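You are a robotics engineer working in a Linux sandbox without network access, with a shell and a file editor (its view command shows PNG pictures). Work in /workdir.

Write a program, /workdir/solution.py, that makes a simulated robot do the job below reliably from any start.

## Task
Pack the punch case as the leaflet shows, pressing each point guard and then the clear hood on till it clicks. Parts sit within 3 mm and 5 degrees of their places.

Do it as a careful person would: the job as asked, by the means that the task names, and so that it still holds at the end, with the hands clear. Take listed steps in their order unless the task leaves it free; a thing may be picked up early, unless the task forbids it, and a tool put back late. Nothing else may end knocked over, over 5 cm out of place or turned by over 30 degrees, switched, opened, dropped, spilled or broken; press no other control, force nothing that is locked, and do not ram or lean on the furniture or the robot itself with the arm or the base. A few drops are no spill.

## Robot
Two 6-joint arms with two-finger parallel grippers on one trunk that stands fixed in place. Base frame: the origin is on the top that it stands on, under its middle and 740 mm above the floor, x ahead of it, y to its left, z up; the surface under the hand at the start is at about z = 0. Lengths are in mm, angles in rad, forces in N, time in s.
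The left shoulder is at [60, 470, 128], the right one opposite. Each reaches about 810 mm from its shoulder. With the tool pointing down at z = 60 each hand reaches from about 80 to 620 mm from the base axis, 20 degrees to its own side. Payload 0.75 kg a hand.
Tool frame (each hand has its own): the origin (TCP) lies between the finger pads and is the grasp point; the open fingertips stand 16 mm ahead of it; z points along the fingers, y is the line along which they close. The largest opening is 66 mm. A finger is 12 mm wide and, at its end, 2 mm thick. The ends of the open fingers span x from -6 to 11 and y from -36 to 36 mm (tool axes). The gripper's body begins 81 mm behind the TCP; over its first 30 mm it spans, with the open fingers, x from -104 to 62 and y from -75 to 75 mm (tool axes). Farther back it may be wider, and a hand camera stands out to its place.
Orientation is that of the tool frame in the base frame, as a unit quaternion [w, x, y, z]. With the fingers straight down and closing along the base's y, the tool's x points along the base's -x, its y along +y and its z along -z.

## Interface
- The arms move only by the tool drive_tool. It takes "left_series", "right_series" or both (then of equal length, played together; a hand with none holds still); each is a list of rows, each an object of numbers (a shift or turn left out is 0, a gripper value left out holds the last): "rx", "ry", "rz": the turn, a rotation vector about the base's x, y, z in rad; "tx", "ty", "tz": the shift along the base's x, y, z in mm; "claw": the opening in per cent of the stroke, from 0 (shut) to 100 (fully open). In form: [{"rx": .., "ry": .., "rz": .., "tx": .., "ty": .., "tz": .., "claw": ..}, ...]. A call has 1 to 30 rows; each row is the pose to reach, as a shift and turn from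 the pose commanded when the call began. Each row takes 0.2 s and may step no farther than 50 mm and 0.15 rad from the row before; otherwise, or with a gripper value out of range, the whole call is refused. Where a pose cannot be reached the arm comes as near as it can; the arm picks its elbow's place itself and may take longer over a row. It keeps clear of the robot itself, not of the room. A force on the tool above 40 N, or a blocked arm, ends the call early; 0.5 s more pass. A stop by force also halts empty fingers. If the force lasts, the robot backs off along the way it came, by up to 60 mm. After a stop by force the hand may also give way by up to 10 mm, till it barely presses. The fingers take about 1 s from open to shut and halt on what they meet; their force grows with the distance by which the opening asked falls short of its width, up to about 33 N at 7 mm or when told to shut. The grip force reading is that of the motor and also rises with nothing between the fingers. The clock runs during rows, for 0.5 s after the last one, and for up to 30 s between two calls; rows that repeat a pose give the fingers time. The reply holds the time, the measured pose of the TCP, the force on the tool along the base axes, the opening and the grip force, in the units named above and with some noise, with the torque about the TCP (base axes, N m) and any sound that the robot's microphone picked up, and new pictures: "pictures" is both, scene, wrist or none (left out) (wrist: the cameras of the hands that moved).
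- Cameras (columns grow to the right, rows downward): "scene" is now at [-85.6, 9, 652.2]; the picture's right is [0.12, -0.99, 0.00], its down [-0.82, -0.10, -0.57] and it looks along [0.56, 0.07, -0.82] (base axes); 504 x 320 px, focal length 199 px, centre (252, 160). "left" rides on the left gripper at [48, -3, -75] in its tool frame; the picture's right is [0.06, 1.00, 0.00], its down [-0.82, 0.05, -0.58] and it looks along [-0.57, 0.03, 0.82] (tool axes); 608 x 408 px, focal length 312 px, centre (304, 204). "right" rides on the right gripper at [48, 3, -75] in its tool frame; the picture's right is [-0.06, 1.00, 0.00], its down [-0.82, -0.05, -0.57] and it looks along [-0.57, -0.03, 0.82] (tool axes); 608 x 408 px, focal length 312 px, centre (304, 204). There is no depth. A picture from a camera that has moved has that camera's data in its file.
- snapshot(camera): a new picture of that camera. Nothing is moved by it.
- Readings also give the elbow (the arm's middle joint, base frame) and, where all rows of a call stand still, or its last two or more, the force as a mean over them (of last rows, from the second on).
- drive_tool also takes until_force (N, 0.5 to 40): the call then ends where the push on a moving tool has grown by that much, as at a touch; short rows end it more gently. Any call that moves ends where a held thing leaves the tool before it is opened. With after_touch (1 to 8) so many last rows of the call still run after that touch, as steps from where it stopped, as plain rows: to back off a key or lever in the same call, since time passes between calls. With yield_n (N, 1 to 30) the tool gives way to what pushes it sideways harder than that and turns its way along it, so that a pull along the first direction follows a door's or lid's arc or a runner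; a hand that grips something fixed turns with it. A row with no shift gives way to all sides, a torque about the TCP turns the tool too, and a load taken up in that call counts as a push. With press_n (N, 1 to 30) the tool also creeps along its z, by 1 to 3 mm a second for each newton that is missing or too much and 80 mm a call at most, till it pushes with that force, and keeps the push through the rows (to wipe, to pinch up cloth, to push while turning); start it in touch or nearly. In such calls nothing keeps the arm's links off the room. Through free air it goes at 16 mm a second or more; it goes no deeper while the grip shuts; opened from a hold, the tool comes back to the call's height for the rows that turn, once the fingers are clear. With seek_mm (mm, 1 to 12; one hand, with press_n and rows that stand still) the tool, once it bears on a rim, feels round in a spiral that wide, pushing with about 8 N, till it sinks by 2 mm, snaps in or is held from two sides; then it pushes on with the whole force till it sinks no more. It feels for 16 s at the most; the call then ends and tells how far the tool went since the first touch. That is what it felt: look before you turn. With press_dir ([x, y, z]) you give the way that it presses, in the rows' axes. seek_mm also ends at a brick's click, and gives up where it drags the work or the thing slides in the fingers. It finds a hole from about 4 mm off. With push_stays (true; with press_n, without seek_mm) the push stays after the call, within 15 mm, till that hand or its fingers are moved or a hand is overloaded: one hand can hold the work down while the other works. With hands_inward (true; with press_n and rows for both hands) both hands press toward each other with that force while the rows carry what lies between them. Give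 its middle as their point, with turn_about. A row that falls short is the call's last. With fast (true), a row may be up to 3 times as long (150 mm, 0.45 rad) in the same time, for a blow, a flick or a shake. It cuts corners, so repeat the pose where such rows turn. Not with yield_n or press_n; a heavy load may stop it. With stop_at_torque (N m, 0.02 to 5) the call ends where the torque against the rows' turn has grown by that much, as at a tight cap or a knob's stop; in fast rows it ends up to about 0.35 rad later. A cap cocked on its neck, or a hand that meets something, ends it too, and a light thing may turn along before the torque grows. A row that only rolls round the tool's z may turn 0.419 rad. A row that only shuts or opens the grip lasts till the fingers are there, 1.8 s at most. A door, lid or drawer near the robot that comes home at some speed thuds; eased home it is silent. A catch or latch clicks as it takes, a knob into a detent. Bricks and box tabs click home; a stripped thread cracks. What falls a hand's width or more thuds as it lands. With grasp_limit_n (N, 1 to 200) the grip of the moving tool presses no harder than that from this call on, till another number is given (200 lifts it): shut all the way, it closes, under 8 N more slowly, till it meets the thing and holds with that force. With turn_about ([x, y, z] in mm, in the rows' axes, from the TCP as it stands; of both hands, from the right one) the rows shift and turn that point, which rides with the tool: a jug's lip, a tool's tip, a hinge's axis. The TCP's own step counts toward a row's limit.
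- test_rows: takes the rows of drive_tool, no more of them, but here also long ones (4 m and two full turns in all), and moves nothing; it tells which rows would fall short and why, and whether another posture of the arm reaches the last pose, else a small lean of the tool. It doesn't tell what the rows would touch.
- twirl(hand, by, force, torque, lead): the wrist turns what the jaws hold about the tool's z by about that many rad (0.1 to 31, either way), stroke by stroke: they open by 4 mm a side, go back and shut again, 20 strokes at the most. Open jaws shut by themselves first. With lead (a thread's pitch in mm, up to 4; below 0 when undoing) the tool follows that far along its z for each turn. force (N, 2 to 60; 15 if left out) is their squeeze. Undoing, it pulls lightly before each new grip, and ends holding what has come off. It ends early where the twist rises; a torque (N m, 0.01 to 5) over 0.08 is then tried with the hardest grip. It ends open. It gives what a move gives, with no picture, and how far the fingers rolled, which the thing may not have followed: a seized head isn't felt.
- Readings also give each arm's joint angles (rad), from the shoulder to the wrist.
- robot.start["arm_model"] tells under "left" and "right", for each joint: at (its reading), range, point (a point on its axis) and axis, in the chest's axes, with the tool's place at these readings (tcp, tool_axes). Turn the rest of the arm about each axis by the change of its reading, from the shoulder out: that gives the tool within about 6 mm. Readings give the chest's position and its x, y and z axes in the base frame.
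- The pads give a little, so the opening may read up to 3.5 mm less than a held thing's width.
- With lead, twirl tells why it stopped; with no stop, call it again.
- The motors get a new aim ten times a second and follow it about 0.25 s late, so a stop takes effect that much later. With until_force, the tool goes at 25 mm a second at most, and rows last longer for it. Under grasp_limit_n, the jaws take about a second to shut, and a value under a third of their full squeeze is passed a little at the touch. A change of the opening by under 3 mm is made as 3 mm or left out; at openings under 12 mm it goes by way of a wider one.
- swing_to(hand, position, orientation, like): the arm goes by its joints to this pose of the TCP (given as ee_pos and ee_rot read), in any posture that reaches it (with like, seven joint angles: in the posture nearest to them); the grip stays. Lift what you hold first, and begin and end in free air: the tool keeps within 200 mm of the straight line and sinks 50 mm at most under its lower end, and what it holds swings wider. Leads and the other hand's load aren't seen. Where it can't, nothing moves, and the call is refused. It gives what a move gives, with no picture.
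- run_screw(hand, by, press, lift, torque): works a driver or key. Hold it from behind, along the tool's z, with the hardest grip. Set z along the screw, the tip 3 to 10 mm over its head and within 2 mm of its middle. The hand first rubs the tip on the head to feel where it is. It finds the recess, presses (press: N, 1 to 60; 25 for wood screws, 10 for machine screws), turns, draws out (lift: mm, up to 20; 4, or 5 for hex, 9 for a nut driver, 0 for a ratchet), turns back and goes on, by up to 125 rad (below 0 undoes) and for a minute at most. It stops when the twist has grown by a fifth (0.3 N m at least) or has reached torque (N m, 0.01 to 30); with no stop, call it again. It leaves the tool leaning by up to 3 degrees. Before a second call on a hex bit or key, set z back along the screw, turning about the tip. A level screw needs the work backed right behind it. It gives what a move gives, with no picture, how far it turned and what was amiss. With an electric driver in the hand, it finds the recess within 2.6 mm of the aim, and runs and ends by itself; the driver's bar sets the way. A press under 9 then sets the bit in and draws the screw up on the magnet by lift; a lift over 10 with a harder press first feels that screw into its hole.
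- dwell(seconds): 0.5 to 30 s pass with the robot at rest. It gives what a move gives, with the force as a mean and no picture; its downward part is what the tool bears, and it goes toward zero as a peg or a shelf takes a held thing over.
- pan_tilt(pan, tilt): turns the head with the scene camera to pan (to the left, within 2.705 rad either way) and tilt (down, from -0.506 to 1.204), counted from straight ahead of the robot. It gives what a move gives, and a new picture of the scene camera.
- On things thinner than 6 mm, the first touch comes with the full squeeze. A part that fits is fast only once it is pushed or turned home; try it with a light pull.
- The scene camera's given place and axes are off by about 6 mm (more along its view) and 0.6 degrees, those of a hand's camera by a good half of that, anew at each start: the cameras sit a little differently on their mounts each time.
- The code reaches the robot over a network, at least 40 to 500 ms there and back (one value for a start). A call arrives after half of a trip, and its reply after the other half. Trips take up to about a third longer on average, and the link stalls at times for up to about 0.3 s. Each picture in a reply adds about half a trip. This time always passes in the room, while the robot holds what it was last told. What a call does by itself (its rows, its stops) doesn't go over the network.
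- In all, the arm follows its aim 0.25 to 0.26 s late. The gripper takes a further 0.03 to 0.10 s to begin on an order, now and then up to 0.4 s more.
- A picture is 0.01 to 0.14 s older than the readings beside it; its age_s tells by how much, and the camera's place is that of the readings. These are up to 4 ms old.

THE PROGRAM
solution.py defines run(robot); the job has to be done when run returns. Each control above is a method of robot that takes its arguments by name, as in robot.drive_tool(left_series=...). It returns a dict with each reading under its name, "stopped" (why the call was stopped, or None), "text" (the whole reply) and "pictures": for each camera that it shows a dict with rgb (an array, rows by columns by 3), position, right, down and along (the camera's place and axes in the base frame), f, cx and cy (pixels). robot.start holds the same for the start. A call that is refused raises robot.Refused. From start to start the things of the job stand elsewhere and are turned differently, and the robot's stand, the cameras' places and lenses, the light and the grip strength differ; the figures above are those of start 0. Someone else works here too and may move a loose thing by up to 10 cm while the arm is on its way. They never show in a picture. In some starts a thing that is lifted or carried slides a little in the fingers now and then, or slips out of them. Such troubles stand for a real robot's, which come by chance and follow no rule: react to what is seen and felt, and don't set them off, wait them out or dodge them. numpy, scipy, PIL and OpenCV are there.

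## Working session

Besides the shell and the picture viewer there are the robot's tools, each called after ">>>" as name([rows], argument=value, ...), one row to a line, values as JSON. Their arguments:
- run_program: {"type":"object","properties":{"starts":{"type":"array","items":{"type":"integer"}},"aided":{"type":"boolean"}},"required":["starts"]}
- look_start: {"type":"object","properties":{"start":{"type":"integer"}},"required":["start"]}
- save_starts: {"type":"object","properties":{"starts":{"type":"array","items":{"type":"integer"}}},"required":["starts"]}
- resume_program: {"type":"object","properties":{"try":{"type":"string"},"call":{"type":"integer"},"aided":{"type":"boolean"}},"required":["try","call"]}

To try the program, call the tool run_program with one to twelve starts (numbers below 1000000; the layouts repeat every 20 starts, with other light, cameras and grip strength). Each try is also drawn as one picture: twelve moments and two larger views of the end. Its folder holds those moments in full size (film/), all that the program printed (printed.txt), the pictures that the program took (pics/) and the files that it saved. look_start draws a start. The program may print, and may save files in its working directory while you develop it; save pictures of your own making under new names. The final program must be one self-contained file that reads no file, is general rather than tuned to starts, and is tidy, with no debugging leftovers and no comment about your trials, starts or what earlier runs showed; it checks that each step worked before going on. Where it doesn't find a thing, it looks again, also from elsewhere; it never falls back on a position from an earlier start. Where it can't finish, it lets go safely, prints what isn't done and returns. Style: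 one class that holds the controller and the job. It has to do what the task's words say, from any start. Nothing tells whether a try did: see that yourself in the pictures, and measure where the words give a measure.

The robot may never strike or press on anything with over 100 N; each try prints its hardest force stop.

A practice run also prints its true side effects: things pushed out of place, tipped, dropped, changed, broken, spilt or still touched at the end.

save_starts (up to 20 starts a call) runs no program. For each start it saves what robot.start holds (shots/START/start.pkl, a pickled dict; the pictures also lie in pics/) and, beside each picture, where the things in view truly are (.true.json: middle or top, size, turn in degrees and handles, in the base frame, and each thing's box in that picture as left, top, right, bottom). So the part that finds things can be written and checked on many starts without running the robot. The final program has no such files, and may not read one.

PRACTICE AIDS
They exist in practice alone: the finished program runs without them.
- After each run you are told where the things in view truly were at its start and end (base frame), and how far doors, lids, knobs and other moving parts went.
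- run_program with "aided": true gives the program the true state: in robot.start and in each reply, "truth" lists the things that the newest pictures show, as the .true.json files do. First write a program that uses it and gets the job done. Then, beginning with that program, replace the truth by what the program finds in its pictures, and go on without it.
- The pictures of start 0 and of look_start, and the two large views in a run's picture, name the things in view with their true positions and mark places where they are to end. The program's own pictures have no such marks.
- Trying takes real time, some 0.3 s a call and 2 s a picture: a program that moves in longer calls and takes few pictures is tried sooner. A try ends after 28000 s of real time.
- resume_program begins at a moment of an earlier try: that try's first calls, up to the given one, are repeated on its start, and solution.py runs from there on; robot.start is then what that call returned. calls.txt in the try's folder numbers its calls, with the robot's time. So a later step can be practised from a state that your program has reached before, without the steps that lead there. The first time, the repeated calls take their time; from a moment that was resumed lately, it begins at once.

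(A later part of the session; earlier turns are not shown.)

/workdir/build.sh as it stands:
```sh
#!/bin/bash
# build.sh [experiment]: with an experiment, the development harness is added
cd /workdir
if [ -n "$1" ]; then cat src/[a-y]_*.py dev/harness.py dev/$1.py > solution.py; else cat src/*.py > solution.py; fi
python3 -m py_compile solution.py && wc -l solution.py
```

```bash
cd /workdir; cat src/r_hood.py src/t_job.py src/z_run.py dev/x_all.py dev/harness.py
```

```text
    # ------------------------------------------------------------ standing the hood up

    def upright_hood(self):
        """Finds the hood, and turns it over till it stands on its open side."""
        for _ in range(6):
            hood = self.inspect_hood()
            if not hood.facing:
                hood.axes = hood.axes @ rot_y(0 if self.closed_on_top(hood) else np.pi)
                hood.facing = True
            if hood.axes[2, 2] > 0.9:
                return hood
            self.swing_hood(hood, self.plan_swing(hood))
        raise Stuck("the hood cannot be stood up")

    def closed_on_top(self, hood):
        """Whether the hood's z points to its closed side: felt if it stands, else judged from its sides."""
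        if lies(hood):
            views = hood.views
            for _ in range(3):
                views += filter(None, [self.look_at(self.arms, hood, (220, 320), lambda ways: np.abs(ways @ hood.axes[:, 2])
                                                    * ways[:, 2] * (0.1 + freshness(ways, hood.centre, views)))])
            self.side_seen = closed_side(hood, views, off_floor(self.scenery(hood)))
            return self.side_seen > 0
        top = hood.centre + HOOD.half * UP
        arm = self.touch(top, 8)
        closed = self.fingertip(arm)[2] > top[2] - 4
        self.rise(arm, 40)
        return closed == (hood.axes[2, 2] > 0)

    def best_pinch(self, swing, solids):
        """The way to hold the hands that leaves the most room for this swing of the hood, with its worth."""
        rows, ends, best = np.vstack(swing.legs)[::4], np.array([swing.legs[0][0], swing.legs[-1][-1]]), (-np.inf, None)
        for pinch in PINCHES:
            cost = 5 * (pinch.lean + abs(pinch.skew) + abs(pinch.tip)) - 30 * pinch.roll - self.chance(())
            q = [np.vstack([joints_for(arm, *pinch_pose(arm.hand, pinch, some, out)[:2]) for some, out in
                            ((rows, 0), (ends, 15), (ends + 50 * RISE, 15))]) for arm in self.arms]
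            least, needed = min(14, 100 * joint_room(np.array(q)).min() + 5), max(3, best[0] + cost)
            for arm, path in zip(self.arms, q):
                if least > needed:
                    least = min(least, self.room(arm, path, self.balls(arm, STROKE), solids).min())
            if least > needed and swings_free(pinch, swing):
                best = (least - cost, pinch)
        return best

    def plan_swing(self, hood):
        """The best way to turn the hood a quarter turn towards upright, and to a place from which it can be fitted."""
        solids, plans = self.scenery(hood) + out_of_bounds(self.world), []
        fitted = self.choices(hood, lowest_pose(SLOTS[LAST]))
        for top in [UP] if lies(hood) else np.array([[1.0, 0, 0], [-1.0, 0, 0]]):
            for spot in (None, *STANDING_SPOTS):
                swing = swing_of(hood, top, spot)
                rows, balls = np.vstack(swing.legs), held_balls(HOOD, -swing.pivot, np.eye(3))
                middles = rows[:, None, :3] + balls[:, :3] @ back(swing.axes(rows))
                room = np.min([gap_to(solid, middles) - balls[:, 3] for solid in off_floor(solids)], (0, 2))
                if room.min() < -4 or room[rows[:, 4] == 1].min() < 4 or np.ptp(ground(middles[-1])) > 0:
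                    continue
                worth, swing.pinch = self.best_pinch(swing, solids)
                if swing.pinch:
                    standing = Bag(centre=rows[-1, :3] * [1, 1, 0] + (ground(rows[-1, :3]) + HOOD.half) * UP, axes=rot_z(rows[-1, 3]))
                    onward = best_move(self.choices(hood, standing), fitted)
                    worth += 0.4 * (min(onward.worth, 25) if onward else -20) - 0.01 * norm(rows[-1, :2] - rows[0, :2])
                    plans.append((worth, swing))
        if not plans:
            raise Stuck("no room to take the hood by its ends")
        return max(plans, key=lambda plan: plan[0])[1]

    def both(self, pinch, rows, forces, out=0.0):
        """Takes both hands along rows of the pivot's way, squeezing with these forces. Returns where the pads are."""
        aims, corners, forces = [], [], np.interp(np.arange(len(rows) + 4), [0, len(rows)], forces)
        for arm in self.arms:
            tcp, axes, corner = pinch_pose(arm.hand, pinch, rows, out)
            path, inward = joints_for(arm, tcp, axes), SIDE[arm.hand] * rot_z(rows[:, 3])[..., 1]
            pushes = np.array([self.push(arm, q, corner, way) for q, way in zip(path, inward)])
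            aims.append((arm, self.leads(arm, path)[0] + forces[:, None] * pushes[[0, *range(len(rows)), -1, -1, -1]]))
            corners.append(corner)
        if not self.drive(aims):
            raise Stuck(self.trouble)
        return np.array([self.fingertip(arm, corner) for arm, corner in zip(self.arms, corners)])

    def swing_hood(self, hood, swing):
        """Lifts the hood between the hands, so that it swings round, and lowers it till it stands."""
        pinch, row, views = swing.pinch, swing.legs[0][0], []
        for arm in self.arms:
            self.hover(arm, *pinch_pose(arm.hand, pinch, row + 50 * RISE, 15)[:2], opening=STROKE, pictures="wrist")
            views.append(self.view_from(arm))
        if not self.still_there(hood, views):
            raise Lost("the hood is not where it was")
        for arm in self.arms:
            self.slide(arm, *pinch_pose(arm.hand, pinch, row + 2 * RISE, 12)[:2])
            self.settle(arm, *pinch_pose(arm.hand, pinch, row, 7), 1.2, 1.2, 2 * DEG)
        self.both(pinch, np.array([row] * 6), (0, 0), np.linspace(6, 0, 6)[:, None])
        pads = self.both(pinch, np.array([row] * 6), (0, SQUEEZE))

        def holds():
            return abs(norm(pads[0] - pads[1]) - 2 * HOOD.size[1]) < 6

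        for leg in swing.legs:
            if holds():
                pads, row = self.both(pinch, leg, (SQUEEZE, SQUEEZE)), leg[-1]
        while holds() and (pads[:, 2] - row[2]).min() < 5 and row[2] > ground(row[:3]) + 20:
            pads, row = self.both(pinch, np.linspace(row, row - 4 * RISE, 3), (SQUEEZE, SQUEEZE)), row - 4 * RISE
        held, row = holds(), np.r_[row[:2], pads[:, 2].mean(), row[3:]]
        self.both(pinch, np.array([row] * 4), (SQUEEZE, 0))
        self.both(pinch, np.array([row] * 6), (0, 0), np.linspace(1, 15, 6)[:, None])
        if held:
            end = swing.legs[-1][-1]
            self.hood = new_thing(HOOD, end[:3] - swing.axes(end) @ swing.pivot, swing.axes(end))
            self.hood.facing = lies(self.hood)
        for arm in self.arms:
            arm.aim_known = False
            self.slide(arm, *pinch_pose(arm.hand, pinch, row + 50 * RISE, 15)[:2])
        if not held:
            raise Lost("the hood is not between the hands")

    # ------------------------------------------------------------ the job

    def next_part(self, kind):
        """The loose part of this kind that is best taken, looked at closely."""
        looked = []
        while True:
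            parts = [part for part in self.loose if part.kind is kind]
            doubtful = [part for part in self.loose if kind in PUNCHES and part.kind in PUNCHES
                        and not any(part is other for other in looked)]
            if not parts and not doubtful:
                raise Lost(f"no {kind.name} is to be seen")
            part = (max(parts, key=lambda part: max(self.ease(part, part), -20) + 20 * part.support) if parts
                    else min(doubtful, key=lambda part: part.support))
            self.inspect(part)
            looked.append(part)
            if part.kind is kind:
                return part

    def make_room(self, thing, slot):
        """Moves the neighbour out of the way that keeps the hands from a thing."""
        near = [other for other in [self.hood, *self.loose] if other and other is not thing]
        near.sort(key=lambda other: gap_to(solids_of(other)[0], thing.centre))
        other = next((other for other in near[:3] if self.plan(thing, slot, other)), near[0] if near else None)
        if other is None:
            raise Stuck(f"no way to take the {thing.kind.name}")
        if other is self.hood:
            self.upright_hood()
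        else:
            self.inspect(other)
        here, moves = self.choices(other, other), []
        for place in self.resting_places(other):
            move = best_move(here, self.choices(other, place))
            if move and norm(place.centre - thing.centre) > 130:
                moves.append((move.worth + 0.2 * min(self.elbow_room(other, place), 120), move, place))
        if not moves:
            raise Stuck(f"no way to move the {other.kind.name} aside")
        _, move, place = max(moves, key=lambda row: row[0])
        self.take(other, move)
        self.set_down(move.arm, place)

    def elbow_room(self, thing, place):
        """How far the thing would be, at this place, from the case and the other loose parts."""
        solid = solids_of(new_thing(thing.kind, place.centre, place.axes))[0]
        return gap_to(solid, np.vstack([HOLES, *(part.centre for part in self.loose if part is not thing)])).min()

    def check(self, index):
        """Looks at a slot from two sides and returns the thing in it."""
        slot, views = SLOTS[index], []
        for _ in range(4):
            self.look_round(self.packed.get(index) or new_thing(slot.kind, slot.centre, slot.axes), views)
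            if len(views) > 1 and self.find_in(index, views):
                return self.packed[index]
        raise Lost(f"the {slot.kind.name} is not in its place")

    def fill(self, index):
        """Gets a slot's part into it, by way of other places where it can't go there at once."""
        slot = SLOTS[index]
        for _ in range(6):
            if index in self.packed:
                break
            thing = self.upright_hood() if index == LAST else self.next_part(slot.kind)
            move = self.plan(thing, slot)
            if not move:
                self.make_room(thing, slot)
                continue
            self.take(thing, move)
            if move.to is not slot:
                self.set_down(move.arm, move.to)
                continue
            self.clicks = 0
            self.insert(move.arm, slot)
            self.loose = [other for other in self.loose if other is not thing]
            self.packed[index], self.hood = thing, None if index == LAST else self.hood
        for attempt in range(3):
            proud = (self.check(index).centre - slot.centre)[2]
            if proud < 2 and (self.clicks or not slot.snaps or (attempt == 2 and proud < 0.3)):
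                self.clicks = 0
                return self.done.add(index)
            if attempt < 2:
                self.press(self.packed[index], 36 if slot.snaps else 11)
        raise Stuck(f"the {slot.kind.name} does not go home")

    def come_clear(self, arm):
        """Backs a hand out of whatever it was doing, and puts down what it still holds."""
        if arm.held and arm.opening < 3:
            arm.held = None
        if not arm.held:
            self.grip(arm, arm.opening + GAPE)
        if self.room(arm, arm.q)[0] < 20:
            self.rise(arm, 45 + (SLOTS[LAST].free if arm.held and arm.held.kind is HOOD else 0))
        if arm.held:
            self.set_down(arm)

    def let_down(self, arm):
        """Lowers what the hand holds where it is, till something bears it, and lets go."""
        for _ in range(40):
            before = self.fingertip(arm)[2]
            self.lower(arm, 8)
            if self.fingertip(arm)[2] > before - 4:
                break
        self.let_go(arm)

    def recover(self):
        """Frees both hands after a setback."""
        for arm in sorted(self.arms, key=lambda arm: bool(arm.held)):
            for step in (self.come_clear, self.come_clear, self.let_down):
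                try:
                    step(arm) if arm.held or step == self.come_clear else None
                    break
                except self.troubles as trouble:
                    print(f"while freeing the {arm.hand} hand: {trouble}")

    def pack(self):
        """Fills the slots in the leaflet's order. After a setback it frees the hands and looks anew."""
        known = False
        while len(self.done) < len(SLOTS) and self.setbacks <= PATIENCE:
            try:
                if not self.world.origin.any():
                    self.find_world()
                if not known:
                    self.take_stock()
                known = True
                self.fill(min(set(range(len(SLOTS))) - self.done))
                self.setbacks = 0
            except self.troubles as trouble:
                print(f"setback: {trouble}")
                self.setbacks, known = self.setbacks + 1, False
                self.recover()
        for arm in self.arms:
            try:
                self.park(arm)
            except self.troubles as trouble:
                print(f"the {arm.hand} arm stays where it is: {trouble}")
        missing = [slot.kind.name for index, slot in enumerate(SLOTS) if index not in self.done]
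        print("not done: " + ", ".join(missing) if missing else "the case is packed")


def run(robot):
    Packer(robot).pack()
def experiment(p):
    p.pack()

# ---- development harness
import sys, pickle, time, traceback, builtins
np.set_printoptions(precision=2, suppress=True, linewidth=170)
class Tap:
    def __init__(s, robot):
        start = robot.start if len(robot.start.get('pictures') or ()) == 3 else robot.drive_tool(left_series=[{'tx': 0}], right_series=[{'tx': 0}], pictures='both')
        s._r = robot; s.start = start; s.Refused = robot.Refused; s.log = [('start', {}, robot.start)]; s.n = 0
    def __getattr__(s, name):
        def call(**k):
            t = time.time(); r = getattr(s._r, name)(**k); s.n += 1
            e = {a: b for a, b in r.items() if a != 'pictures'}; e['_dt'] = time.time() - t
            if name == 'pan_tilt': e['pictures'] = r['pictures']
            s.log.append((name, {}, e))
            if r.get('stopped'): say('STOPPED', r['stopped'])
            for l in r.get('text', '').split('\n'):
                if l and not l.startswith(('left', 'right', 'clock', 'chest', 'head', 'stop', 'picture', 'truth', 'hardest')): say('TEXT', l[:160])
            return r
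        return call
LOG = open('trace.txt', 'w'); TAP = [None]
def say(*a):
    builtins.print(TAP[0].n if TAP[0] else 0, *a, file=LOG, flush=True)
def slim(v):
    d = dict(vars(v)); d.pop('rgb', None); d.pop('clear', None); d.pop('rings', None); d['hand'] = d.pop('arm').hand; return Bag(**d)
class Dev(Packer):
    def __init__(s, robot):
        TAP[0] = Tap(robot); s.shots = []; s.marks = []
        super().__init__(TAP[0])
    def view_from(s, arm):
        v = super().view_from(arm); v.raw = s.reply['pictures'][arm.hand]['rgb']; v.n = s.robot.n
        v.fit = arm.fit.copy(); v.truth = s.reply.get('truth'); d = slim(v); d.raw = cv2.imencode('.png', d.raw)[1]; del v.raw; s.shots.append(d)
        at, ax = true_camera(arm, arm.q)
        say('view', len(s.shots) - 1, arm.hand, v.located, v.agreement, 'off %.2f deg' % np.degrees(norm(turn_of(v.axes @ ax.T))), v.at - at)
        return v
    def dump(s):
        arms = [Bag(**{k: x for k, x in vars(a).items() if k not in ('sights',)}) for a in s.arms]
        pickle.dump(Bag(log=s.robot.log, shots=s.shots, arms=arms, world=s.world, marks=s.marks), open('log.pkl', 'wb'))
def run(robot):
    p = Dev(robot); t = time.time(); c = time.process_time()
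    try: experiment(p)
    except Exception: say(traceback.format_exc()); builtins.print(traceback.format_exc()[-150:])
    finally: p.dump(); say('real %.0f cpu %.0f' % (time.time() - t, time.process_time() - c))
def wrap(name, after=None):
    base = getattr(Packer, name)
    def f(s, *a, **k):
        r = base(s, *a, **k)
        if after: after(s, r, *a, **k)
        return r
    setattr(Dev, name, f)
def tilt(ax): return np.degrees(angle(ax[:, 2], UP))
def _hold(s, r, arm, views):
    poses, scores, c0, a0 = s.seen_hold; T = true_arm(arm, arm.q).axes; t = poses[scores.argmax()]
    say('hold n%d' % len(views), scores, 'd %s turn %s sup %.2f/%d' % (((t.centre - c0) @ T).round(1), np.degrees(turn_of(align(a0[:, 2], t.axes[:, 2])) @ T).round(1), t.support, t.sought), 'open', arm.opening)
    t = s.in_hand(arm); s.marks.append(('hold', [k for k, v in enumerate(s.shots) if any(v.n == w.n for w in views)], t.kind.name, t.centre.copy(), t.axes.copy()))
wrap('see_hold', _hold)
def _settle(s, r, arm, tcp, axes, point=np.zeros(3), *a, **k):
    now = true_arm(arm, arm.q); say('settle %.2f' % r, tcp + axes @ point - now.tcp - now.axes @ point)
wrap('settle', _settle)
def _lower(s, r, arm, depth, **k):
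    if not arm.held: return
    t = s.in_hand(arm); say('lower %.1f foot' % depth, t.centre - t.kind.half * t.axes[:, 2], 'tilt %.1f' % tilt(t.axes), 'F', s.reply[arm.hand + '_ft_force'])
wrap('lower', _lower)
wrap('inspect', lambda s, r, part: say('inspected', part.kind.name, part.centre, part.axes[:, 2], '%.2f' % part.support, *(s.facing_seen if part.kind in GUARDS else ())))
wrap('grip', lambda s, r, arm, o, **k: o is not None and say('grip', o, '->', arm.opening, s.reply[arm.hand + '_grasp_force']))
def say_move(s, m, part, goal, *w):
    say('MOVE', part.kind.name, m and '%s w%.0f lean %.0f wd %.0f %s' % (m.arm.hand, m.worth, np.degrees(np.arctan2(m.hold.axes[0, 2], -m.hold.axes[2, 2])), m.hold.width, 'direct' if m.to is goal else ('via', m.to.centre, m.to.axes[:, 2])))
wrap('plan', say_move)
def _sink(s, r, arm, place, heights):
    t = s.in_hand(arm); say('sunk', t.centre - place.centre, 'tilt %.1f' % tilt(t.axes), s.reply[arm.hand + '_ft_force'])
wrap('sink', _sink)
def _in(s, r, index, views):
    t = s.found_in; say('IN', index, index in s.packed, t.centre - SLOTS[index].centre, 'tilt %.1f sup %.2f/%d' % (tilt(t.axes), t.support, t.sought))
wrap('find_in', _in)
def _stock(s, r):
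    for t in [s.leaflet, s.hood] + s.loose: say('stock', t and (t.kind.name + ' %s %s %.2f' % (t.centre.round(), t.axes[:, 2].round(1), t.support)))
wrap('take_stock', _stock)
def _drive(s, r, aims, *a, **k):
    s.robot.log[-1][2]['_aims'] = [a.aim.copy() for a in s.arms]
    if sys._getframe(2).f_code.co_name == 'press':
        arm = aims[0][0]; now = true_arm(arm, arm.q); say('  tip', now.tcp + now.axes @ FINGERTIP, s.reply[arm.hand + '_ft_force'], 'lag', (1000 * (arm.aim - arm.q - droop(arm.hand, arm.q) - arm.sag)).round())
wrap('drive', _drive)

def _still(s, r, thing, views, *w):
    if not r or thing.kind is HOOD: say('still', thing.kind.name, r, len(views), '%.2f/%d' % s.still_seen)
wrap('still_there', _still)
wrap('inspect_hood', lambda s, r: say('hood', r.centre, r.axes[:, 2], 'yaw %.1f sup %.2f' % (np.degrees(lengthwise(r)), r.support)))
wrap('closed_on_top', lambda s, r, h: say('closed', r, lies(h) and s.side_seen))
wrap('plan_swing', lambda s, r, h: say('SWING', r.pivot, r.legs[-1][-1], {k: round(x / DEG) for k, x in vars(r.pinch).items()}))
wrap('both', lambda s, r, plan, rows, f, *a: say('both', f, rows[-1], *r, 'gap %.1f' % norm(r[0] - r[1]), s.reply['left_ft_force'], s.reply['right_ft_force']))
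wrap('touch', lambda s, r, point, d: say('touch', point, d, s.fingertip(r)))
def _fill(s, index):
    say('=== slot', index); Packer.fill(s, index)
Dev.fill = _fill
def _recover(s):
    say('SETBACK', traceback.format_exc().strip().split('\n')[-1], [f.name for f in traceback.extract_tb(sys.exc_info()[2]) if f.name not in ('f', '_fill')][1:]); Packer.recover(s)
Dev.recover = _recover
def print(*a):
    say('PRINT', *a); builtins.print(*a)
```

```bash
cd /workdir; ./build.sh x_all; cat src/b_geom.py src/h_grasp.py
```

```text
2386 solution.py

# ---------------------------------------------------------------- geometry

def norm(v):
    return np.linalg.norm(v, axis=-1)


def unit(v):
    v = np.asarray(v, float)
    return v / np.maximum(norm(v)[..., None], 1e-12)


def cross(a, b):
    a, b = np.asarray(a), np.asarray(b)
    return np.stack([a[..., 1] * b[..., 2] - a[..., 2] * b[..., 1],
                     a[..., 2] * b[..., 0] - a[..., 0] * b[..., 2],
                     a[..., 0] * b[..., 1] - a[..., 1] * b[..., 0]], -1)


def turn(vector):
    """Rotation matrices of rotation vectors."""
    vector = np.asarray(vector, float)
    skew = cross(np.eye(3), unit(vector)[..., None, :])
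    size = norm(vector)[..., None, None]
    return np.eye(3) + np.sin(size) * skew + (1 - np.cos(size)) * skew @ skew


def turn_of(matrix):
    return Rotation.from_matrix(matrix).as_rotvec()


def back(matrix):
    return np.swapaxes(matrix, -1, -2)


def apply(matrix, vector):
    return (matrix @ np.asarray(vector, float)[..., None])[..., 0]


def angle(a, b):
    return np.arccos(np.clip((unit(a) * unit(b)).sum(-1), -1, 1))


def spin(a, i, j):
    """Rotations by a that take base axis i towards base axis j."""
    matrix = np.zeros(np.shape(a) + (3, 3))
    matrix[..., 3 - i - j, 3 - i - j] = 1
    matrix[..., i, i] = matrix[..., j, j] = np.cos(a)
    matrix[..., j, i], matrix[..., i, j] = np.sin(a), -np.sin(a)
    return matrix


def rot_x(a):
    return spin(a, 1, 2)


def rot_y(a):
    return spin(a, 2, 0)


def rot_z(a):
    return spin(a, 0, 1)


def heading(a):
    return rot_z(a)[..., 0]


def tool_axes(yaw, lean=0.0):
    """Tool pointing down, its camera behind it as seen along yaw; lean tips it towards yaw."""
    return rot_z(yaw) @ np.diag([-1.0, 1.0, -1.0]) @ rot_y(-np.asarray(lean))


def align(a, b):
    """The shortest rotation that takes direction a to direction b."""
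    return turn(unit(cross(a, b)) * angle(a, b)[..., None])


def frame_of(axis):
    """Axes whose z is the given direction; y is level unless z is about upright."""
    y = unit(cross(np.where(np.abs(axis[..., 2:]) < 0.95, UP, [-1.0, 0, 0]), axis))
    return np.stack([cross(y, axis), y, axis], -1)


def grid(*values):
    """All combinations of the values, as one flat array for each."""
    return [v.ravel() for v in np.meshgrid(*values, indexing="ij")]


# ---------------------------------------------------------------- the arms

SIDE = {"left": -1.0, "right": 1.0}
# The elbow stays well bent: in a straight arm the joints' friction reads as a large force.
JOINT_LOW = np.array([-0.15, -1.7, 0.82, -2.9, 0.3, -2.95])
JOINT_HIGH = np.array([2.9, 1.15, 2.9, 2.9, 2.12, 2.95])
UPPER_ARM = np.array([59.55, 0.0, 300.0])
FOREARM, HAND_LENGTH = 300.0, 199.8
STROKE = 66.0
# What a calibration holds: joint offsets, turn and shift of the shoulder, and of the camera.
CALIBRATION_SPREAD = np.r_[np.array([1.2, 1, 1, 3, 2, 3]) * DEG, [0.5 * DEG] * 3, 12, 12, 3,
                           [0.35 * DEG] * 3, 3, 3, 3]


def shoulder(hand):
    return np.array([60.0, -470.0 * SIDE[hand], 128.0])


def forward(hand, q):
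    """The arm in the base frame at these readings: tool, elbow, wrist and the joints' lines."""
    s, q = SIDE[hand], np.moveaxis(q, -1, 0)
    waist = rot_z(s * q[0])
    upper = waist @ rot_y(q[1])
    fore = upper @ rot_y(q[2])
    rolled = fore @ rot_z(s * q[3])
    axes = rolled @ rot_y(q[4]) @ rot_z(s * q[5])
    elbow = shoulder(hand) + upper @ UPPER_ARM
    wrist = elbow + FOREARM * fore[..., 2]
    lines = [s * waist[..., 2], waist[..., 1], waist[..., 1], s * fore[..., 2], rolled[..., 1], s * axes[..., 2]]
    return Bag(tcp=wrist + HAND_LENGTH * axes[..., 2], axes=axes, elbow=elbow, wrist=wrist,
               lines=np.stack(lines, -2))


def jacobian(hand, q):
    a, top = forward(hand, q), shoulder(hand)
    return np.vstack([cross(a.lines, a.tcp - [top, top, a.elbow, a.wrist, a.wrist, a.wrist]).T, a.lines.T])


def inverse(hand, tcp, axes):
    """Joint angles with the elbow up and the wrist bent forward; NaN out of reach."""
    s = SIDE[hand]
    w = tcp - HAND_LENGTH * axes[..., 2] - shoulder(hand)
    upper, kink = norm(UPPER_ARM), np.arctan2(UPPER_ARM[0], UPPER_ARM[2])
    c = (norm(w) ** 2 - upper ** 2 - FOREARM ** 2) / (2 * upper * FOREARM)
    bend, waist = np.arccos(np.where(np.abs(c) < 1, c, np.nan)), np.arctan2(w[..., 1], w[..., 0])
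    lift = (np.arctan2(norm(w[..., :2]), w[..., 2]) - kink
            - np.arctan2(FOREARM * np.sin(bend), upper + FOREARM * c))
    m = back(rot_z(waist) @ rot_y(lift + bend + kink)) @ axes
    return np.stack([s * waist, lift, bend + kink, s * np.arctan2(m[..., 1, 2], m[..., 0, 2]),
                     np.arccos(np.clip(m[..., 2, 2], -1, 1)), s * np.arctan2(m[..., 2, 1], -m[..., 2, 0])], -1)


def joint_room(q):
    """How far the joints are from the ends of their working range; negative beyond."""
    return np.nan_to_num(np.minimum(q - JOINT_LOW, JOINT_HIGH - q).min(-1), nan=-9)


def read_joints(hand, reply):
    """The joint angles, sharpened by the finer reading of the tool's pose."""
    q = np.delete(np.array(reply[hand + "_joint angles"], float), 2)
    w, x, y, z = reply[hand + "_ee_rot"]
    a = forward(hand, q)
    miss = np.r_[reply[hand + "_ee_pos"] - a.tcp, turn_of(Rotation.from_quat([x, y, z, w]).as_matrix() @ a.axes.T)]
    weight = 1 / np.array([0.08] * 3 + [0.0007] * 3)
    j = jacobian(hand, q) * weight[:, None]
    return q + np.linalg.solve(j.T @ j + np.eye(6) / 0.0006 ** 2, j.T @ (miss * weight))


def true_arm(arm, q, fit=None):
    """Where tool, elbow and wrist truly are in the world when the joints read q."""
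    fit = arm.fit if fit is None else fit
    a, top = forward(arm.hand, q + fit[:6]), shoulder(arm.hand)
    axes, origin = arm.world.axes.T @ turn(fit[6:9]), (top + fit[9:12] - arm.world.origin) @ arm.world.axes
    tcp, elbow, wrist = (origin + (p - top) @ axes.T for p in (a.tcp, a.elbow, a.wrist))
    return Bag(tcp=tcp, axes=axes @ a.axes, elbow=elbow, wrist=wrist, shoulder=origin)


def true_camera(arm, q, fit=None):
    fit = arm.fit if fit is None else fit
    a = true_arm(arm, q, fit)
    return a.tcp + a.axes @ (arm.lens_at + fit[15:18]), a.axes @ arm.lens_axes @ turn(fit[12:15])


def joints_for(arm, tcp, axes):
    """The readings at which the tool truly has this pose in the world; NaN out of reach."""
    tip, top = turn(arm.fit[6:9]), shoulder(arm.hand)
    in_base = tcp @ arm.world.axes.T + arm.world.origin
    return inverse(arm.hand, top + (in_base - top - arm.fit[9:12]) @ tip, tip.T @ arm.world.axes @ axes) - arm.fit[:6]


def camera_slope(arm, q):
    """How the camera's turn and place change with each number of the calibration."""
    at, axes = true_camera(arm, q)
    slope = np.zeros((6, 18))
    for k, step in enumerate(CALIBRATION_SPREAD * 1e-3):
        at2, axes2 = true_camera(arm, q, arm.fit + np.eye(18)[k] * step)
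        m = axes2 @ axes.T
        slope[:, k] = np.r_[m[2, 1], m[0, 2], m[1, 0], at2 - at] / step
    return slope


# How far a moving joint trails its aim, the least step it can make, and how its landing scatters.
FRICTION = np.array([2.3, 13.5, 7.0, 2.2, 3.2, 2.5]) * 1e-3
LEAST_STEP = np.array([4.5, 0.0, 0.0, 4.5, 4.5, 4.5]) * 1e-3
SCATTER = np.array([1.5, 0.7, 0.7, 1.5, 1.5, 2.0]) * 1e-3
STIFFNESS = np.array([146, 240, 240, 80, 120, 24]) * 1e3
# How far each joint gives under the weight of the bracket, the hand, the forearm and the upper arm.
GIVE = np.array([[0, 0, 0, 0], [0, 1.5, 13, 20], [0, 1.5, 5, 0],
                 [-1, 8, 0, 0], [-1, 6.5, 0, 0], [-8, 0, 0, 0]]) * 1e-3


def droop(hand, q):
    """How far the aims must lie from the joints to carry the links."""
    a = forward(hand, q)
    levers = np.stack([a.axes[..., 0], a.axes[..., 2], unit(a.wrist - a.elbow), unit(a.elbow - shoulder(hand))], -2)
    return (a.lines @ back(cross(levers, UP)) * GIVE).sum(-1)


def paced(hand, start, end, step=38.0):
    """Rows on the straight line between two sets of joint angles, easing in and out."""
    share = np.linspace(0, 1, 25)
    a = forward(hand, start + (end - start) * share[:, None])
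    rows = np.maximum(norm(np.diff(a.tcp, axis=0)) / step, norm(turn_of(a.axes[1:] @ back(a.axes[:-1]))) / 0.095)
    rows = np.r_[0, np.cumsum(np.maximum(rows, np.abs(end - start).max() / 24 / 0.12) + 1e-9)]
    count = int(np.ceil(rows[-1])) + 3
    speed = np.minimum(np.minimum(np.arange(count) + 1, count - np.arange(count)), 4)
    return start + (end - start) * np.interp(np.cumsum(speed) / speed.sum() * rows[-1], rows, share)[:, None]


def in_short_steps(aims):
    """Pairs of an arm and its rows, with rows put in where any of the arms would step too far."""
    paths, counts = [np.vstack([arm.aim, rows]) for arm, rows in aims], 1
    for (arm, _), path in zip(aims, paths):
        a = forward(arm.hand, path)
        steps = np.maximum(norm(np.diff(a.tcp, axis=0)) / 44, norm(turn_of(a.axes[1:] @ back(a.axes[:-1]))) / 0.13)
        counts = np.maximum(counts, np.ceil(steps).astype(int))
    return [(arm, np.vstack([np.linspace(a, b, n + 1)[1:] for a, b, n in zip(path, path[1:], counts)]))
            for (arm, _), path in zip(aims, paths)]


def best_nudge(slope, miss, scatter):
    """The joint steps that are likely to leave the least of a miss, moving only the joints worth it."""
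    best = (np.inf, None)
    for code in range(1, 64):
        free, steps = (code >> np.arange(6)) & 1 > 0, np.zeros(6)
        cost = (norm(slope.T * scatter[:, None])[free] ** 2).sum()
        for _ in range(2):
            some = slope[:, free]
            steps[free] = np.linalg.solve(some.T @ some + 100 * np.eye(free.sum()),
                                          some.T @ (miss - slope[:, ~free] @ steps[~free]))
            short = free & (np.abs(steps) < LEAST_STEP)
            steps[short] = np.copysign(LEAST_STEP, steps)[short]
            free = free & ~short
        best = min(best, (cost + norm(miss - slope @ steps) ** 2, steps), key=lambda pair: pair[0])
    return best[1]



# ---------------------------------------------------------------- ways to hold a thing

PAD_MIDDLE, GAPE = 4.0, 11.0
FINGERTIP = np.array([PAD_MIDDLE, 0.0, 16.0])


def holds_of(kind):
    """Families of poses of a thing in the tool's frame, each with the width between the pads."""
    def family(width, axes, deep, grip_at, worth, roll_step):
        return Bag(centre=np.c_[0 * deep + PAD_MIDDLE, 0 * deep, deep] - grip_at * axes[..., 2], axes=axes,
                   width=width, worth=worth - 0.5 * (deep - 7), rolls=np.arange(0, 360, roll_step) * DEG)

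    if kind is HOOD:
        lean = np.array([0, 12, 24, 36, -12, -24, -36]) * DEG
        return [family(2 * HOOD.size[0], rot_y(np.pi - lean) @ rot_z(np.pi / 2), np.full(7, 7.0), HOOD.grip_at, 0, 180)]
    leans, depths = np.array([0, 12, 24, 33, 41, 49, 57, 66, 78, 90, 114, 123, 131, 139]) * DEG, np.array([7, 9.5, 11.5])
    lean, deep = grid(np.r_[leans, -leans[1:]], depths)
    families = [family(2 * kind.radius, rot_y(np.pi - lean), deep, kind.grip_at, 0, 10)]
    if 2 * kind.half + GAPE < STROKE:
        way, deep = grid((-1, 1), depths)
        families.append(family(2 * kind.half, rot_x(way * np.pi / 2), deep, 0.0, -2, 10))
    return families


def tool_for(centre, axes, hold_centre, hold_axes):
    """The tool's pose that gives a thing this pose when it is held in this way."""
    tool = axes @ back(hold_axes)
    return centre - apply(tool, hold_centre), tool


def way_out(axes):
    """The steepest way up on which open fingers pass what lies between them."""
    return unit(UP - axes[..., 1] * axes[..., 2:, 1])


def stances(arm, pose, holds, solids, slack=0.0, chance=lambda shape: 0.0):
    """For each hold the worth of the best way to have the thing at this pose, and its axes in that way."""
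    rolled = pose.axes @ rot_z(holds.rolls)
    tcp, axes = tool_for(pose.centre, rolled, holds.centre[:, None], holds.axes[:, None])
    q, balls = joints_for(arm, tcp, axes), np.vstack([finger_balls(holds.width + GAPE), GRIPPER])
    balls[:, 3] += np.maximum(-balls[:, 2], 0) / 35 - slack
    joints = joint_room(q) + 0.03 * slack
    able = (joints > 0) & (np.abs(axes[..., 2, 1]) < 0.55 + 0.03 * slack)
    able[able] = clearance(true_arm(arm, q[able]), balls, FLOORS, 1.0) > 0.7
    room = np.full(able.shape, 10.0)
    for rise in (0, 22, 50):
        higher = joints_for(arm, tcp + rise * way_out(axes), axes)
        joints = np.minimum(joints, joint_room(higher) + 0.03 * slack)
        able &= joints > 0
        room[able] = np.minimum(room[able], clearance(true_arm(arm, higher[able]), balls, off_floor(solids), 10.0))
        able &= room > 1
    tilt = angle(axes[..., 2], -UP) / (45 * DEG)
    worth = 6 * np.log(np.maximum(room, 1)) + 12 * np.minimum(joints, 0.35) - 3 * tilt ** 2 - 8 * np.abs(axes[..., 2, 1])
    worth = np.where(able, worth - 0.3 * np.abs(q[..., 5]) + chance(able.shape), -np.inf)
    return Bag(arm=arm, holds=holds, worth=worth.max(1), axes=rolled[worth.argmax(1)])


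def best_move(here, there):
    """The best way to take a thing, given the stances where it is and where it is to go; or None."""
    moves = []
    for a, b in zip(here, there):
        worth = a.worth + b.worth + a.holds.worth
        k = worth.argmax()
        if worth[k] > -np.inf:
            moves.append(Bag(worth=worth[k], arm=a.arm, axes=a.axes[k],
                             hold=Bag(centre=a.holds.centre[k], axes=a.holds.axes[k], width=a.holds.width)))
    return max(moves, key=lambda move: move.worth, default=None)


def lowest_pose(place):
    """The pose at which a thing is let go at a place."""
    return Bag(centre=place.centre + getattr(place, "steps", [0])[-1] * UP, axes=place.axes)


# The hood on its side is too wide for one hand. Each hand presses the corner of one pad on an end of
# it, near the face that is to be on top, and it swings round under its own weight as they lift it.
# Friction holds it short of hanging straight, so the hands then roll on a little.
SQUEEZE, PIVOT_INSET = 9.5, 10.0
HOOD_BALANCE, RISE = np.array([0.0, 0.0, 8.0]), np.eye(6)[2]
STANDING_SPOTS = np.stack(grid((-85.0, 82.0, 100.0, 116.0), (-40.0, 0.0, 40.0), [0.0]), -1)
PINCHES = [Bag(roll=roll, lean=lean, skew=skew, twist=twist, tip=tip) for roll, lean, skew, twist, tip in
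           np.transpose(grid((22, 12), (35, 43), (20, 32, -20), (-90, 90), (0, -7, 7, -14, 14, -22))) * DEG]


def swing_of(hood, top, spot=None):
    """How the hood comes to rest with this face up, on a spot or where it is.

    Gives the pivot's way as legs of rows (place, yaw, share of the swing, share of the hands' roll), and the hood's axes by rows.
    """
    pivot = HOOD_BALANCE + top * (np.abs(top) @ HOOD.size - PIVOT_INSET - top @ HOOD_BALANCE)
    start, yaw, reach = hood.centre + hood.axes @ pivot, lengthwise(hood), norm((HOOD.size + np.abs(pivot))[::2])
    square = rot_z(-yaw) @ hood.axes
    swing = turn_of(align(square @ top, UP))
    roll = np.sign(swing[1]) / 2
    end = np.r_[start[:2], 0, yaw, 1, roll] if spot is None else np.r_[spot, 0, 1, roll]
    end[2] = ground(end[:3]) + 2 * np.abs(top) @ HOOD.size - PIVOT_INSET
    high = max(ground(start), ground(end[:3])) + reach + 12
    corners = np.array([[*start, yaw, 0, -roll], [*start[:2], high, yaw, 1, -roll], [*end[:2], high, *end[3:]], end])
    legs = [np.linspace(a, b, int(norm((b - a) / [6, 6, 4, 0.03, 1, 0.1])) + 3) for a, b in zip(corners, corners[1:])]
    return Bag(pivot=pivot, legs=legs, axes=lambda rows: rot_z(rows[..., 3]) @ turn(rows[..., 4:5] * swing) @ square)


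def pinch_pose(hand, pinch, rows, out=0.0):
    """Poses of a tool whose outer pad is on, or so far off, the hood's end along these rows; and the pad's corner."""
    s, level = SIDE[hand], rot_z(rows[..., 3])
    axes = rot_y(pinch.tip) @ tool_axes(s * (np.pi / 2 - pinch.skew), pinch.lean) @ rot_z(s * pinch.twist)
    corner = FINGERTIP + np.sign(s * axes[1]) * [4.5, -STROKE / 2, 0]
    axes = level @ rot_y(pinch.roll * rows[..., 5]) @ axes
    return rows[..., :3] - s * (HOOD.size[1] + out) * level[..., 1] - axes @ corner, axes, corner


def swings_free(pinch, swing):
    """True if the hood, as it swings, misses all of the hand but the finger that holds it."""
    rows = np.vstack(swing.legs[:2])[::2]
    tcp, axes, corner = pinch_pose("left", pinch, rows)
    balls = np.vstack([finger_balls(STROKE), GRIPPER])
    balls = balls[norm(balls[:, :3] - corner) > 30]
    local = (tcp[:, None] + balls[:, :3] @ back(axes) - rows[:, None, :3]) @ swing.axes(rows) + swing.pivot
    return (gap_to(box(np.zeros(3), HOOD.size), local) - balls[:, 3]).min() > 4
```

>>> run_program(starts=[4,6,10,15,16,17])

```text
start 4: the program ran to its end; ended at 2471 s after 679 calls; force stops 0; side effects: none; picture: runs/028_start4/film.png
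truly, at the start (base frame, mm): small order punch middle [164.0, 167.0, 48.0], turned -90.0 degrees; small order punch middle [216.0, 215.0, 48.0], turned -90.0 degrees; medium order punch middle [164.0, 263.0, 48.0], turned -90.0 degrees; medium order punch middle [216.0, 167.0, 48.0], turned -90.0 degrees; large order punch middle [353.0, 141.0, 35.0], turned 158.0 degrees; large order punch middle [250.0, 269.0, 47.0], turned 111.0 degrees; silica gel canister middle [224.0, -188.0, 36.0], turned 58.0 degrees; red point guard middle [52.0, -116.0, 7.0], turned 93.0 degrees; red point guard middle [91.0, -45.0, 19.0], turned -10.0 degrees; yellow point guard middle [98.0, -200.0, 20.0], turned -108.0 degrees; yellow point guard middle [265.0, -155.0, 20.0], turned -12.0 degrees; green point guard middle [329.0, -227.0, 24.0], turned 81.0 degrees; green point guard middle [171.0, -203.0, 24.0], turned 95.0 degrees; clear case hood middle [295.0, 10.0, 53.0], turned -90.0 degrees; punch case leaflet middle [475.0, 10.0, 133.0], turned -90.0 degrees; case foot middle [190.0, 10.0, 27.0], turned -90.0 degrees
truly, at the end (base frame, mm): small order punch middle [190.0, 98.0, 55.0], turned -72.0 degrees; small order punch middle [190.0, 69.0, 55.0], turned -87.0 degrees; medium order punch middle [190.0, 10.0, 55.0], turned -115.0 degrees; medium order punch middle [190.0, 39.0, 55.0], turned -101.0 degrees; large order punch middle [190.0, -19.0, 55.0], turned 87.0 degrees; silica gel canister middle [190.0, -77.0, 44.0], turned 78.0 degrees; red point guard middle [190.0, 98.0, 83.0], turned 115.0 degrees; red point guard middle [190.0, 69.0, 83.0], turned 104.0 degrees; yellow point guard middle [190.0, 39.0, 83.0], turned 67.0 degrees; yellow point guard middle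 [190.0, 10.0, 83.0], turned -96.0 degrees; green point guard middle [190.0, -19.0, 83.0], turned 113.0 degrees; green point guard middle [190.0, -48.0, 83.0], turned 119.0 degrees; clear case hood middle [190.0, 11.0, 60.0], turned -90.0 degrees; cloth middle [126.0, -670.0, 21.0], its own corners [[36.0, -755.0, 10.0], [36.0, -649.0, 7.0], [204.0, -665.0, 1.0], [138.0, -773.0, 6.0]], 23% lying open
the case is packed

start 6: the program ran to its end; ended at 3558 s after 955 calls; force stops 4, the hardest at 40 N; side effects: none; picture: runs/028_start6/film.png
truly, at the start (base frame, mm): small order punch middle [164.0, 117.0, 48.0], turned -90.0 degrees; small order punch middle [216.0, 165.0, 48.0], turned -90.0 degrees; medium order punch middle [164.0, 213.0, 48.0], turned -90.0 degrees; medium order punch middle [216.0, 117.0, 48.0], turned -90.0 degrees; large order punch middle [328.0, 4.0, 47.0], turned -50.0 degrees; large order punch middle [200.0, 260.0, 35.0], turned 119.0 degrees; silica gel canister middle [321.0, -63.0, 36.0], turned 162.0 degrees; red point guard middle [102.0, -146.0, 19.0], turned 162.0 degrees; yellow point guard middle [57.0, -130.0, 8.0], turned -136.0 degrees; yellow point guard middle [263.0, -143.0, 20.0], turned -153.0 degrees; green point guard middle [234.0, -321.0, 24.0], turned 101.0 degrees; green point guard middle [261.0, 11.0, 24.0], turned 12.0 degrees; clear case hood middle [323.0, 178.0, 38.0], turned 93.0 degrees; punch case leaflet middle [475.0, -40.0, 133.0], turned -90.0 degrees; case foot middle [190.0, -40.0, 27.0], turned -90.0 degrees; punch case board middle [210.0, -40.0, 11.0], turned -90.0 degrees
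truly, at the end (base frame, mm): small order punch middle [189.0, 47.0, 55.0], turned -80.0 degrees; small order punch middle [189.0, 18.0, 55.0], turned -88.0 degrees; medium order punch middle [190.0, -41.0, 55.0], turned -89.0 degrees; medium order punch middle [190.0, -12.0, 55.0], turned -102.0 degrees; large order punch middle [190.0, -70.0, 55.0], turned 89.0 degrees; silica gel canister middle [190.0, -127.0, 44.0], turned 176.0 degrees; red point guard middle [189.0, 18.0, 83.0], turned -11.0 degrees; red point guard middle [189.0, 47.0, 83.0], turned -8.0 degrees; yellow point guard middle [190.0, -41.0, 83.0], turned -101.0 degrees; yellow point guard middle [190.0, -12.0, 83.0], turned -91.0 degrees; green point guard middle [190.0, -70.0, 83.0], turned 125.0 degrees; green point guard middle [189.0, -98.0, 83.0], turned -47.0 degrees; clear case hood middle [190.0, -40.0, 60.0], turned 90.0 degrees; cloth middle [126.0, -720.0, 21.0], its own corners [[36.0, -805.0, 10.0], [36.0, -699.0, 7.0], [204.0, -715.0, 1.0], [138.0, -823.0, 6.0]], 23% lying open
setback: the hand is held off its place
setback: the hand is held off its place
setback: the hand is held off its place
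setback: the hand is held off its place
setback: the hood does not go home
the case is packed

start 10: the program ran to its end; ended at 2497 s after 725 calls; force stops 0; side effects: none; picture: runs/028_start10/film.png
truly, at the start (base frame, mm): small order punch middle [264.0, 117.0, 48.0], turned -90.0 degrees; small order punch middle [316.0, 165.0, 48.0], turned -90.0 degrees; medium order punch middle [264.0, 213.0, 48.0], turned -90.0 degrees; medium order punch middle [316.0, 117.0, 48.0], turned -90.0 degrees; large order punch middle [397.0, 149.0, 47.0], turned -34.0 degrees; large order punch middle [250.0, 292.0, 10.0], turned -1.0 degrees; silica gel canister middle [427.0, -254.0, 36.0], turned 70.0 degrees; red point guard middle [215.0, -212.0, 19.0], turned 97.0 degrees; yellow point guard middle [159.0, -226.0, 8.0], turned -109.0 degrees; yellow point guard middle [346.0, -54.0, 20.0], turned 142.0 degrees; green point guard middle [322.0, -302.0, 24.0], turned -11.0 degrees; green point guard middle [439.0, -180.0, 24.0], turned -75.0 degrees; clear case hood middle [395.0, -40.0, 53.0], turned -90.0 degrees; case foot middle [290.0, -40.0, 27.0], turned -90.0 degrees; punch case board middle [310.0, -40.0, 11.0], turned -90.0 degrees; punch case leaflet middle [576.0, -42.0, 133.0], turned -90.0 degrees
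truly, at the end (base frame, mm): small order punch middle [289.0, 47.0, 55.0], turned -72.0 degrees; small order punch middle [289.0, 18.0, 55.0], turned -78.0 degrees; medium order punch middle [289.0, -40.0, 55.0], turned -109.0 degrees; medium order punch middle [289.0, -11.0, 55.0], turned -108.0 degrees; large order punch middle [289.0, -69.0, 55.0], turned -93.0 degrees; silica gel canister middle [290.0, -127.0, 44.0], turned 124.0 degrees; red point guard middle [289.0, 47.0, 83.0], turned 130.0 degrees; red point guard middle [289.0, 18.0, 83.0], turned 169.0 degrees; yellow point guard middle [289.0, -11.0, 83.0], turned -67.0 degrees; yellow point guard middle [289.0, -40.0, 83.0], turned 115.0 degrees; green point guard middle [289.0, -69.0, 83.0], turned 28.0 degrees; green point guard middle [289.0, -98.0, 83.0], turned -52.0 degrees; clear case hood middle [289.0, -40.0, 60.0], turned 90.0 degrees; cloth middle [226.0, -720.0, 21.0], its own corners [[136.0, -805.0, 10.0], [136.0, -699.0, 7.0], [304.0, -715.0, 1.0], [238.0, -823.0, 6.0]], 23% lying open
setback: the yellow guard keeps sliding in the fingers
the case is packed

start 15: the program ran to its end; ended at 2963 s after 848 calls; force stops 0; side effects: none; picture: runs/028_start15/film.png
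truly, at the start (base frame, mm): small order punch middle [314.0, 167.0, 48.0], turned -90.0 degrees; small order punch middle [366.0, 215.0, 48.0], turned -90.0 degrees; medium order punch middle [314.0, 263.0, 48.0], turned -90.0 degrees; medium order punch middle [366.0, 167.0, 48.0], turned -90.0 degrees; large order punch middle [314.0, 215.0, 48.0], turned -90.0 degrees; large order punch middle [402.0, 250.0, 47.0], turned 21.0 degrees; silica gel canister middle [501.0, -199.0, 24.0], turned -68.0 degrees; red point guard middle [289.0, 72.0, 19.0], turned 115.0 degrees; red point guard middle [233.0, -276.0, 19.0], turned 107.0 degrees; yellow point guard middle [266.0, 34.0, 20.0], turned 132.0 degrees; yellow point guard middle [461.0, -208.0, 20.0], turned 134.0 degrees; green point guard middle [406.0, -321.0, 12.0], turned 147.0 degrees; green point guard middle [391.0, -172.0, 24.0], turned -172.0 degrees; clear case hood middle [462.0, -49.0, 38.0], turned 80.0 degrees; case foot middle [340.0, 10.0, 27.0], turned -90.0 degrees; punch case board middle [360.0, 10.0, 11.0], turned -90.0 degrees
truly, at the end (base frame, mm): small order punch middle [340.0, 97.0, 55.0], turned -60.0 degrees; small order punch middle [340.0, 68.0, 55.0], turned -50.0 degrees; medium order punch middle [340.0, 10.0, 55.0], turned -122.0 degrees; medium order punch middle [340.0, 39.0, 55.0], turned -99.0 degrees; large order punch middle [340.0, -19.0, 55.0], turned -19.0 degrees; silica gel canister middle [339.0, -78.0, 44.0], turned 99.0 degrees; red point guard middle [340.0, 68.0, 83.0], turned 103.0 degrees; red point guard middle [340.0, 97.0, 83.0], turned -111.0 degrees; yellow point guard middle [340.0, 39.0, 83.0], turned 102.0 degrees; yellow point guard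 middle [340.0, 10.0, 83.0], turned -106.0 degrees; green point guard middle [340.0, -48.0, 83.0], turned 13.0 degrees; green point guard middle [340.0, -19.0, 83.0], turned -153.0 degrees; clear case hood middle [340.0, 10.0, 60.0], turned 90.0 degrees; cloth middle [276.0, -670.0, 21.0], its own corners [[186.0, -755.0, 10.0], [186.0, -649.0, 7.0], [354.0, -665.0, 1.0], [288.0, -773.0, 6.0]], 23% lying open
setback: the green guard keeps sliding in the fingers
setback: the hand is held off its place
the case is packed

start 16: the program ran to its end; ended at 2297 s after 674 calls; force stops 0; side effects: none; picture: runs/028_start16/film.png
truly, at the start (base frame, mm): small order punch middle [264.0, 117.0, 48.0], turned -90.0 degrees; small order punch middle [316.0, 165.0, 48.0], turned -90.0 degrees; medium order punch middle [264.0, 213.0, 48.0], turned -90.0 degrees; medium order punch middle [316.0, 117.0, 48.0], turned -90.0 degrees; large order punch middle [403.0, 106.0, 47.0], turned -119.0 degrees; large order punch middle [302.0, 244.0, 47.0], turned -100.0 degrees; silica gel canister middle [303.0, -207.0, 36.0], turned -80.0 degrees; red point guard middle [147.0, -103.0, 7.0], turned 71.0 degrees; yellow point guard middle [164.0, 15.0, 8.0], turned 150.0 degrees; yellow point guard middle [352.0, -250.0, 20.0], turned -112.0 degrees; green point guard middle [330.0, -302.0, 24.0], turned 146.0 degrees; green point guard middle [263.0, -205.0, 24.0], turned 57.0 degrees; clear case hood middle [395.0, -40.0, 53.0], turned -90.0 degrees; case foot middle [290.0, -40.0, 27.0], turned -90.0 degrees; punch case board middle [310.0, -40.0, 11.0], turned -90.0 degrees; punch case leaflet middle [563.0, -100.0, 133.0], turned -89.0 degrees
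truly, at the end (base frame, mm): small order punch middle [289.0, 47.0, 55.0], turned -81.0 degrees; small order punch middle [290.0, 18.0, 55.0], turned -90.0 degrees; medium order punch middle [289.0, -39.0, 55.0], turned -150.0 degrees; medium order punch middle [289.0, -10.0, 55.0], turned -102.0 degrees; large order punch middle [290.0, -98.0, 55.0], turned -137.0 degrees; large order punch middle [290.0, -69.0, 55.0], turned -90.0 degrees; silica gel canister middle [289.0, -126.0, 44.0], turned -49.0 degrees; red point guard middle [290.0, 18.0, 83.0], turned 101.0 degrees; red point guard middle [289.0, 47.0, 83.0], turned 158.0 degrees; yellow point guard middle [289.0, -39.0, 83.0], turned -114.0 degrees; yellow point guard middle [289.0, -10.0, 83.0], turned 169.0 degrees; green point guard middle [290.0, -69.0, 83.0], turned 167.0 degrees; green point guard middle [290.0, -98.0, 83.0], turned 120.0 degrees; clear case hood middle [290.0, -40.0, 60.0], turned -90.0 degrees; cloth middle [226.0, -720.0, 21.0], its own corners [[136.0, -805.0, 10.0], [136.0, -699.0, 7.0], [304.0, -715.0, 1.0], [238.0, -823.0, 6.0]], 23% lying open
setback: the hand is held off its place
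the case is packed

start 17: the program ran to its end; ended at 551 s after 158 calls; force stops 0; side effects: none; picture: runs/028_start17/film.png
truly, at the start (base frame, mm): small order punch middle [264.0, 117.0, 48.0], turned -90.0 degrees; small order punch middle [316.0, 165.0, 48.0], turned -90.0 degrees; medium order punch middle [264.0, 213.0, 48.0], turned -90.0 degrees; medium order punch middle [316.0, 117.0, 48.0], turned -90.0 degrees; large order punch middle [264.0, 165.0, 48.0], turned -90.0 degrees; large order punch middle [384.0, 235.0, 47.0], turned 93.0 degrees; silica gel canister middle [407.0, -246.0, 36.0], turned -176.0 degrees; yellow point guard middle [182.0, -185.0, 20.0], turned -150.0 degrees; yellow point guard middle [332.0, -250.0, 20.0], turned -105.0 degrees; green point guard middle [348.0, -317.0, 24.0], turned -88.0 degrees; green point guard middle [452.0, -191.0, 12.0], turned 161.0 degrees; clear case hood middle [414.0, 36.0, 38.0], turned 94.0 degrees; case foot middle [290.0, -40.0, 27.0], turned -90.0 degrees; punch case board middle [310.0, -40.0, 11.0], turned -90.0 degrees; punch case leaflet middle [575.0, -40.0, 133.0], turned -90.0 degrees
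truly, at the end (base frame, mm): small order punch middle [290.0, 46.0, 55.0], turned -60.0 degrees; small order punch middle [290.0, 18.0, 55.0], turned -38.0 degrees; medium order punch middle [290.0, -40.0, 55.0], turned -110.0 degrees; medium order punch middle [290.0, -11.0, 55.0], turned -108.0 degrees; large order punch middle [264.0, 165.0, 48.0], turned -90.0 degrees; large order punch middle [384.0, 235.0, 47.0], turned 93.0 degrees; silica gel canister middle [407.0, -246.0, 36.0], turned -176.0 degrees; red point guard middle [149.0, -263.0, 7.0], turned 79.0 degrees; red point guard middle [194.0, -66.0, 19.0], turned -160.0 degrees; yellow point guard middle [181.0, -183.0, 20.0], turned 121.0 degrees; yellow point guard middle [330.0, -250.0, 20.0], turned 176.0 degrees; green point guard middle [348.0, -317.0, 24.0], turned -88.0 degrees; green point guard middle [452.0, -191.0, 12.0], turned 161.0 degrees; clear case hood middle [414.0, 36.0, 38.0], turned 94.0 degrees; cloth middle [226.0, -720.0, 21.0], its own corners [[136.0, -805.0, 10.0], [136.0, -699.0, 7.0], [304.0, -715.0, 1.0], [238.0, -823.0, 6.0]], 23% lying open
setback: no way there
setback: no way there
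setback: no way there
setback: no way there
setback: no way there
setback: no way there
setback: no way there
not done: large punch, large punch, red guard, red guard, yellow guard, yellow guard, green guard, green guard, canister, hood
```

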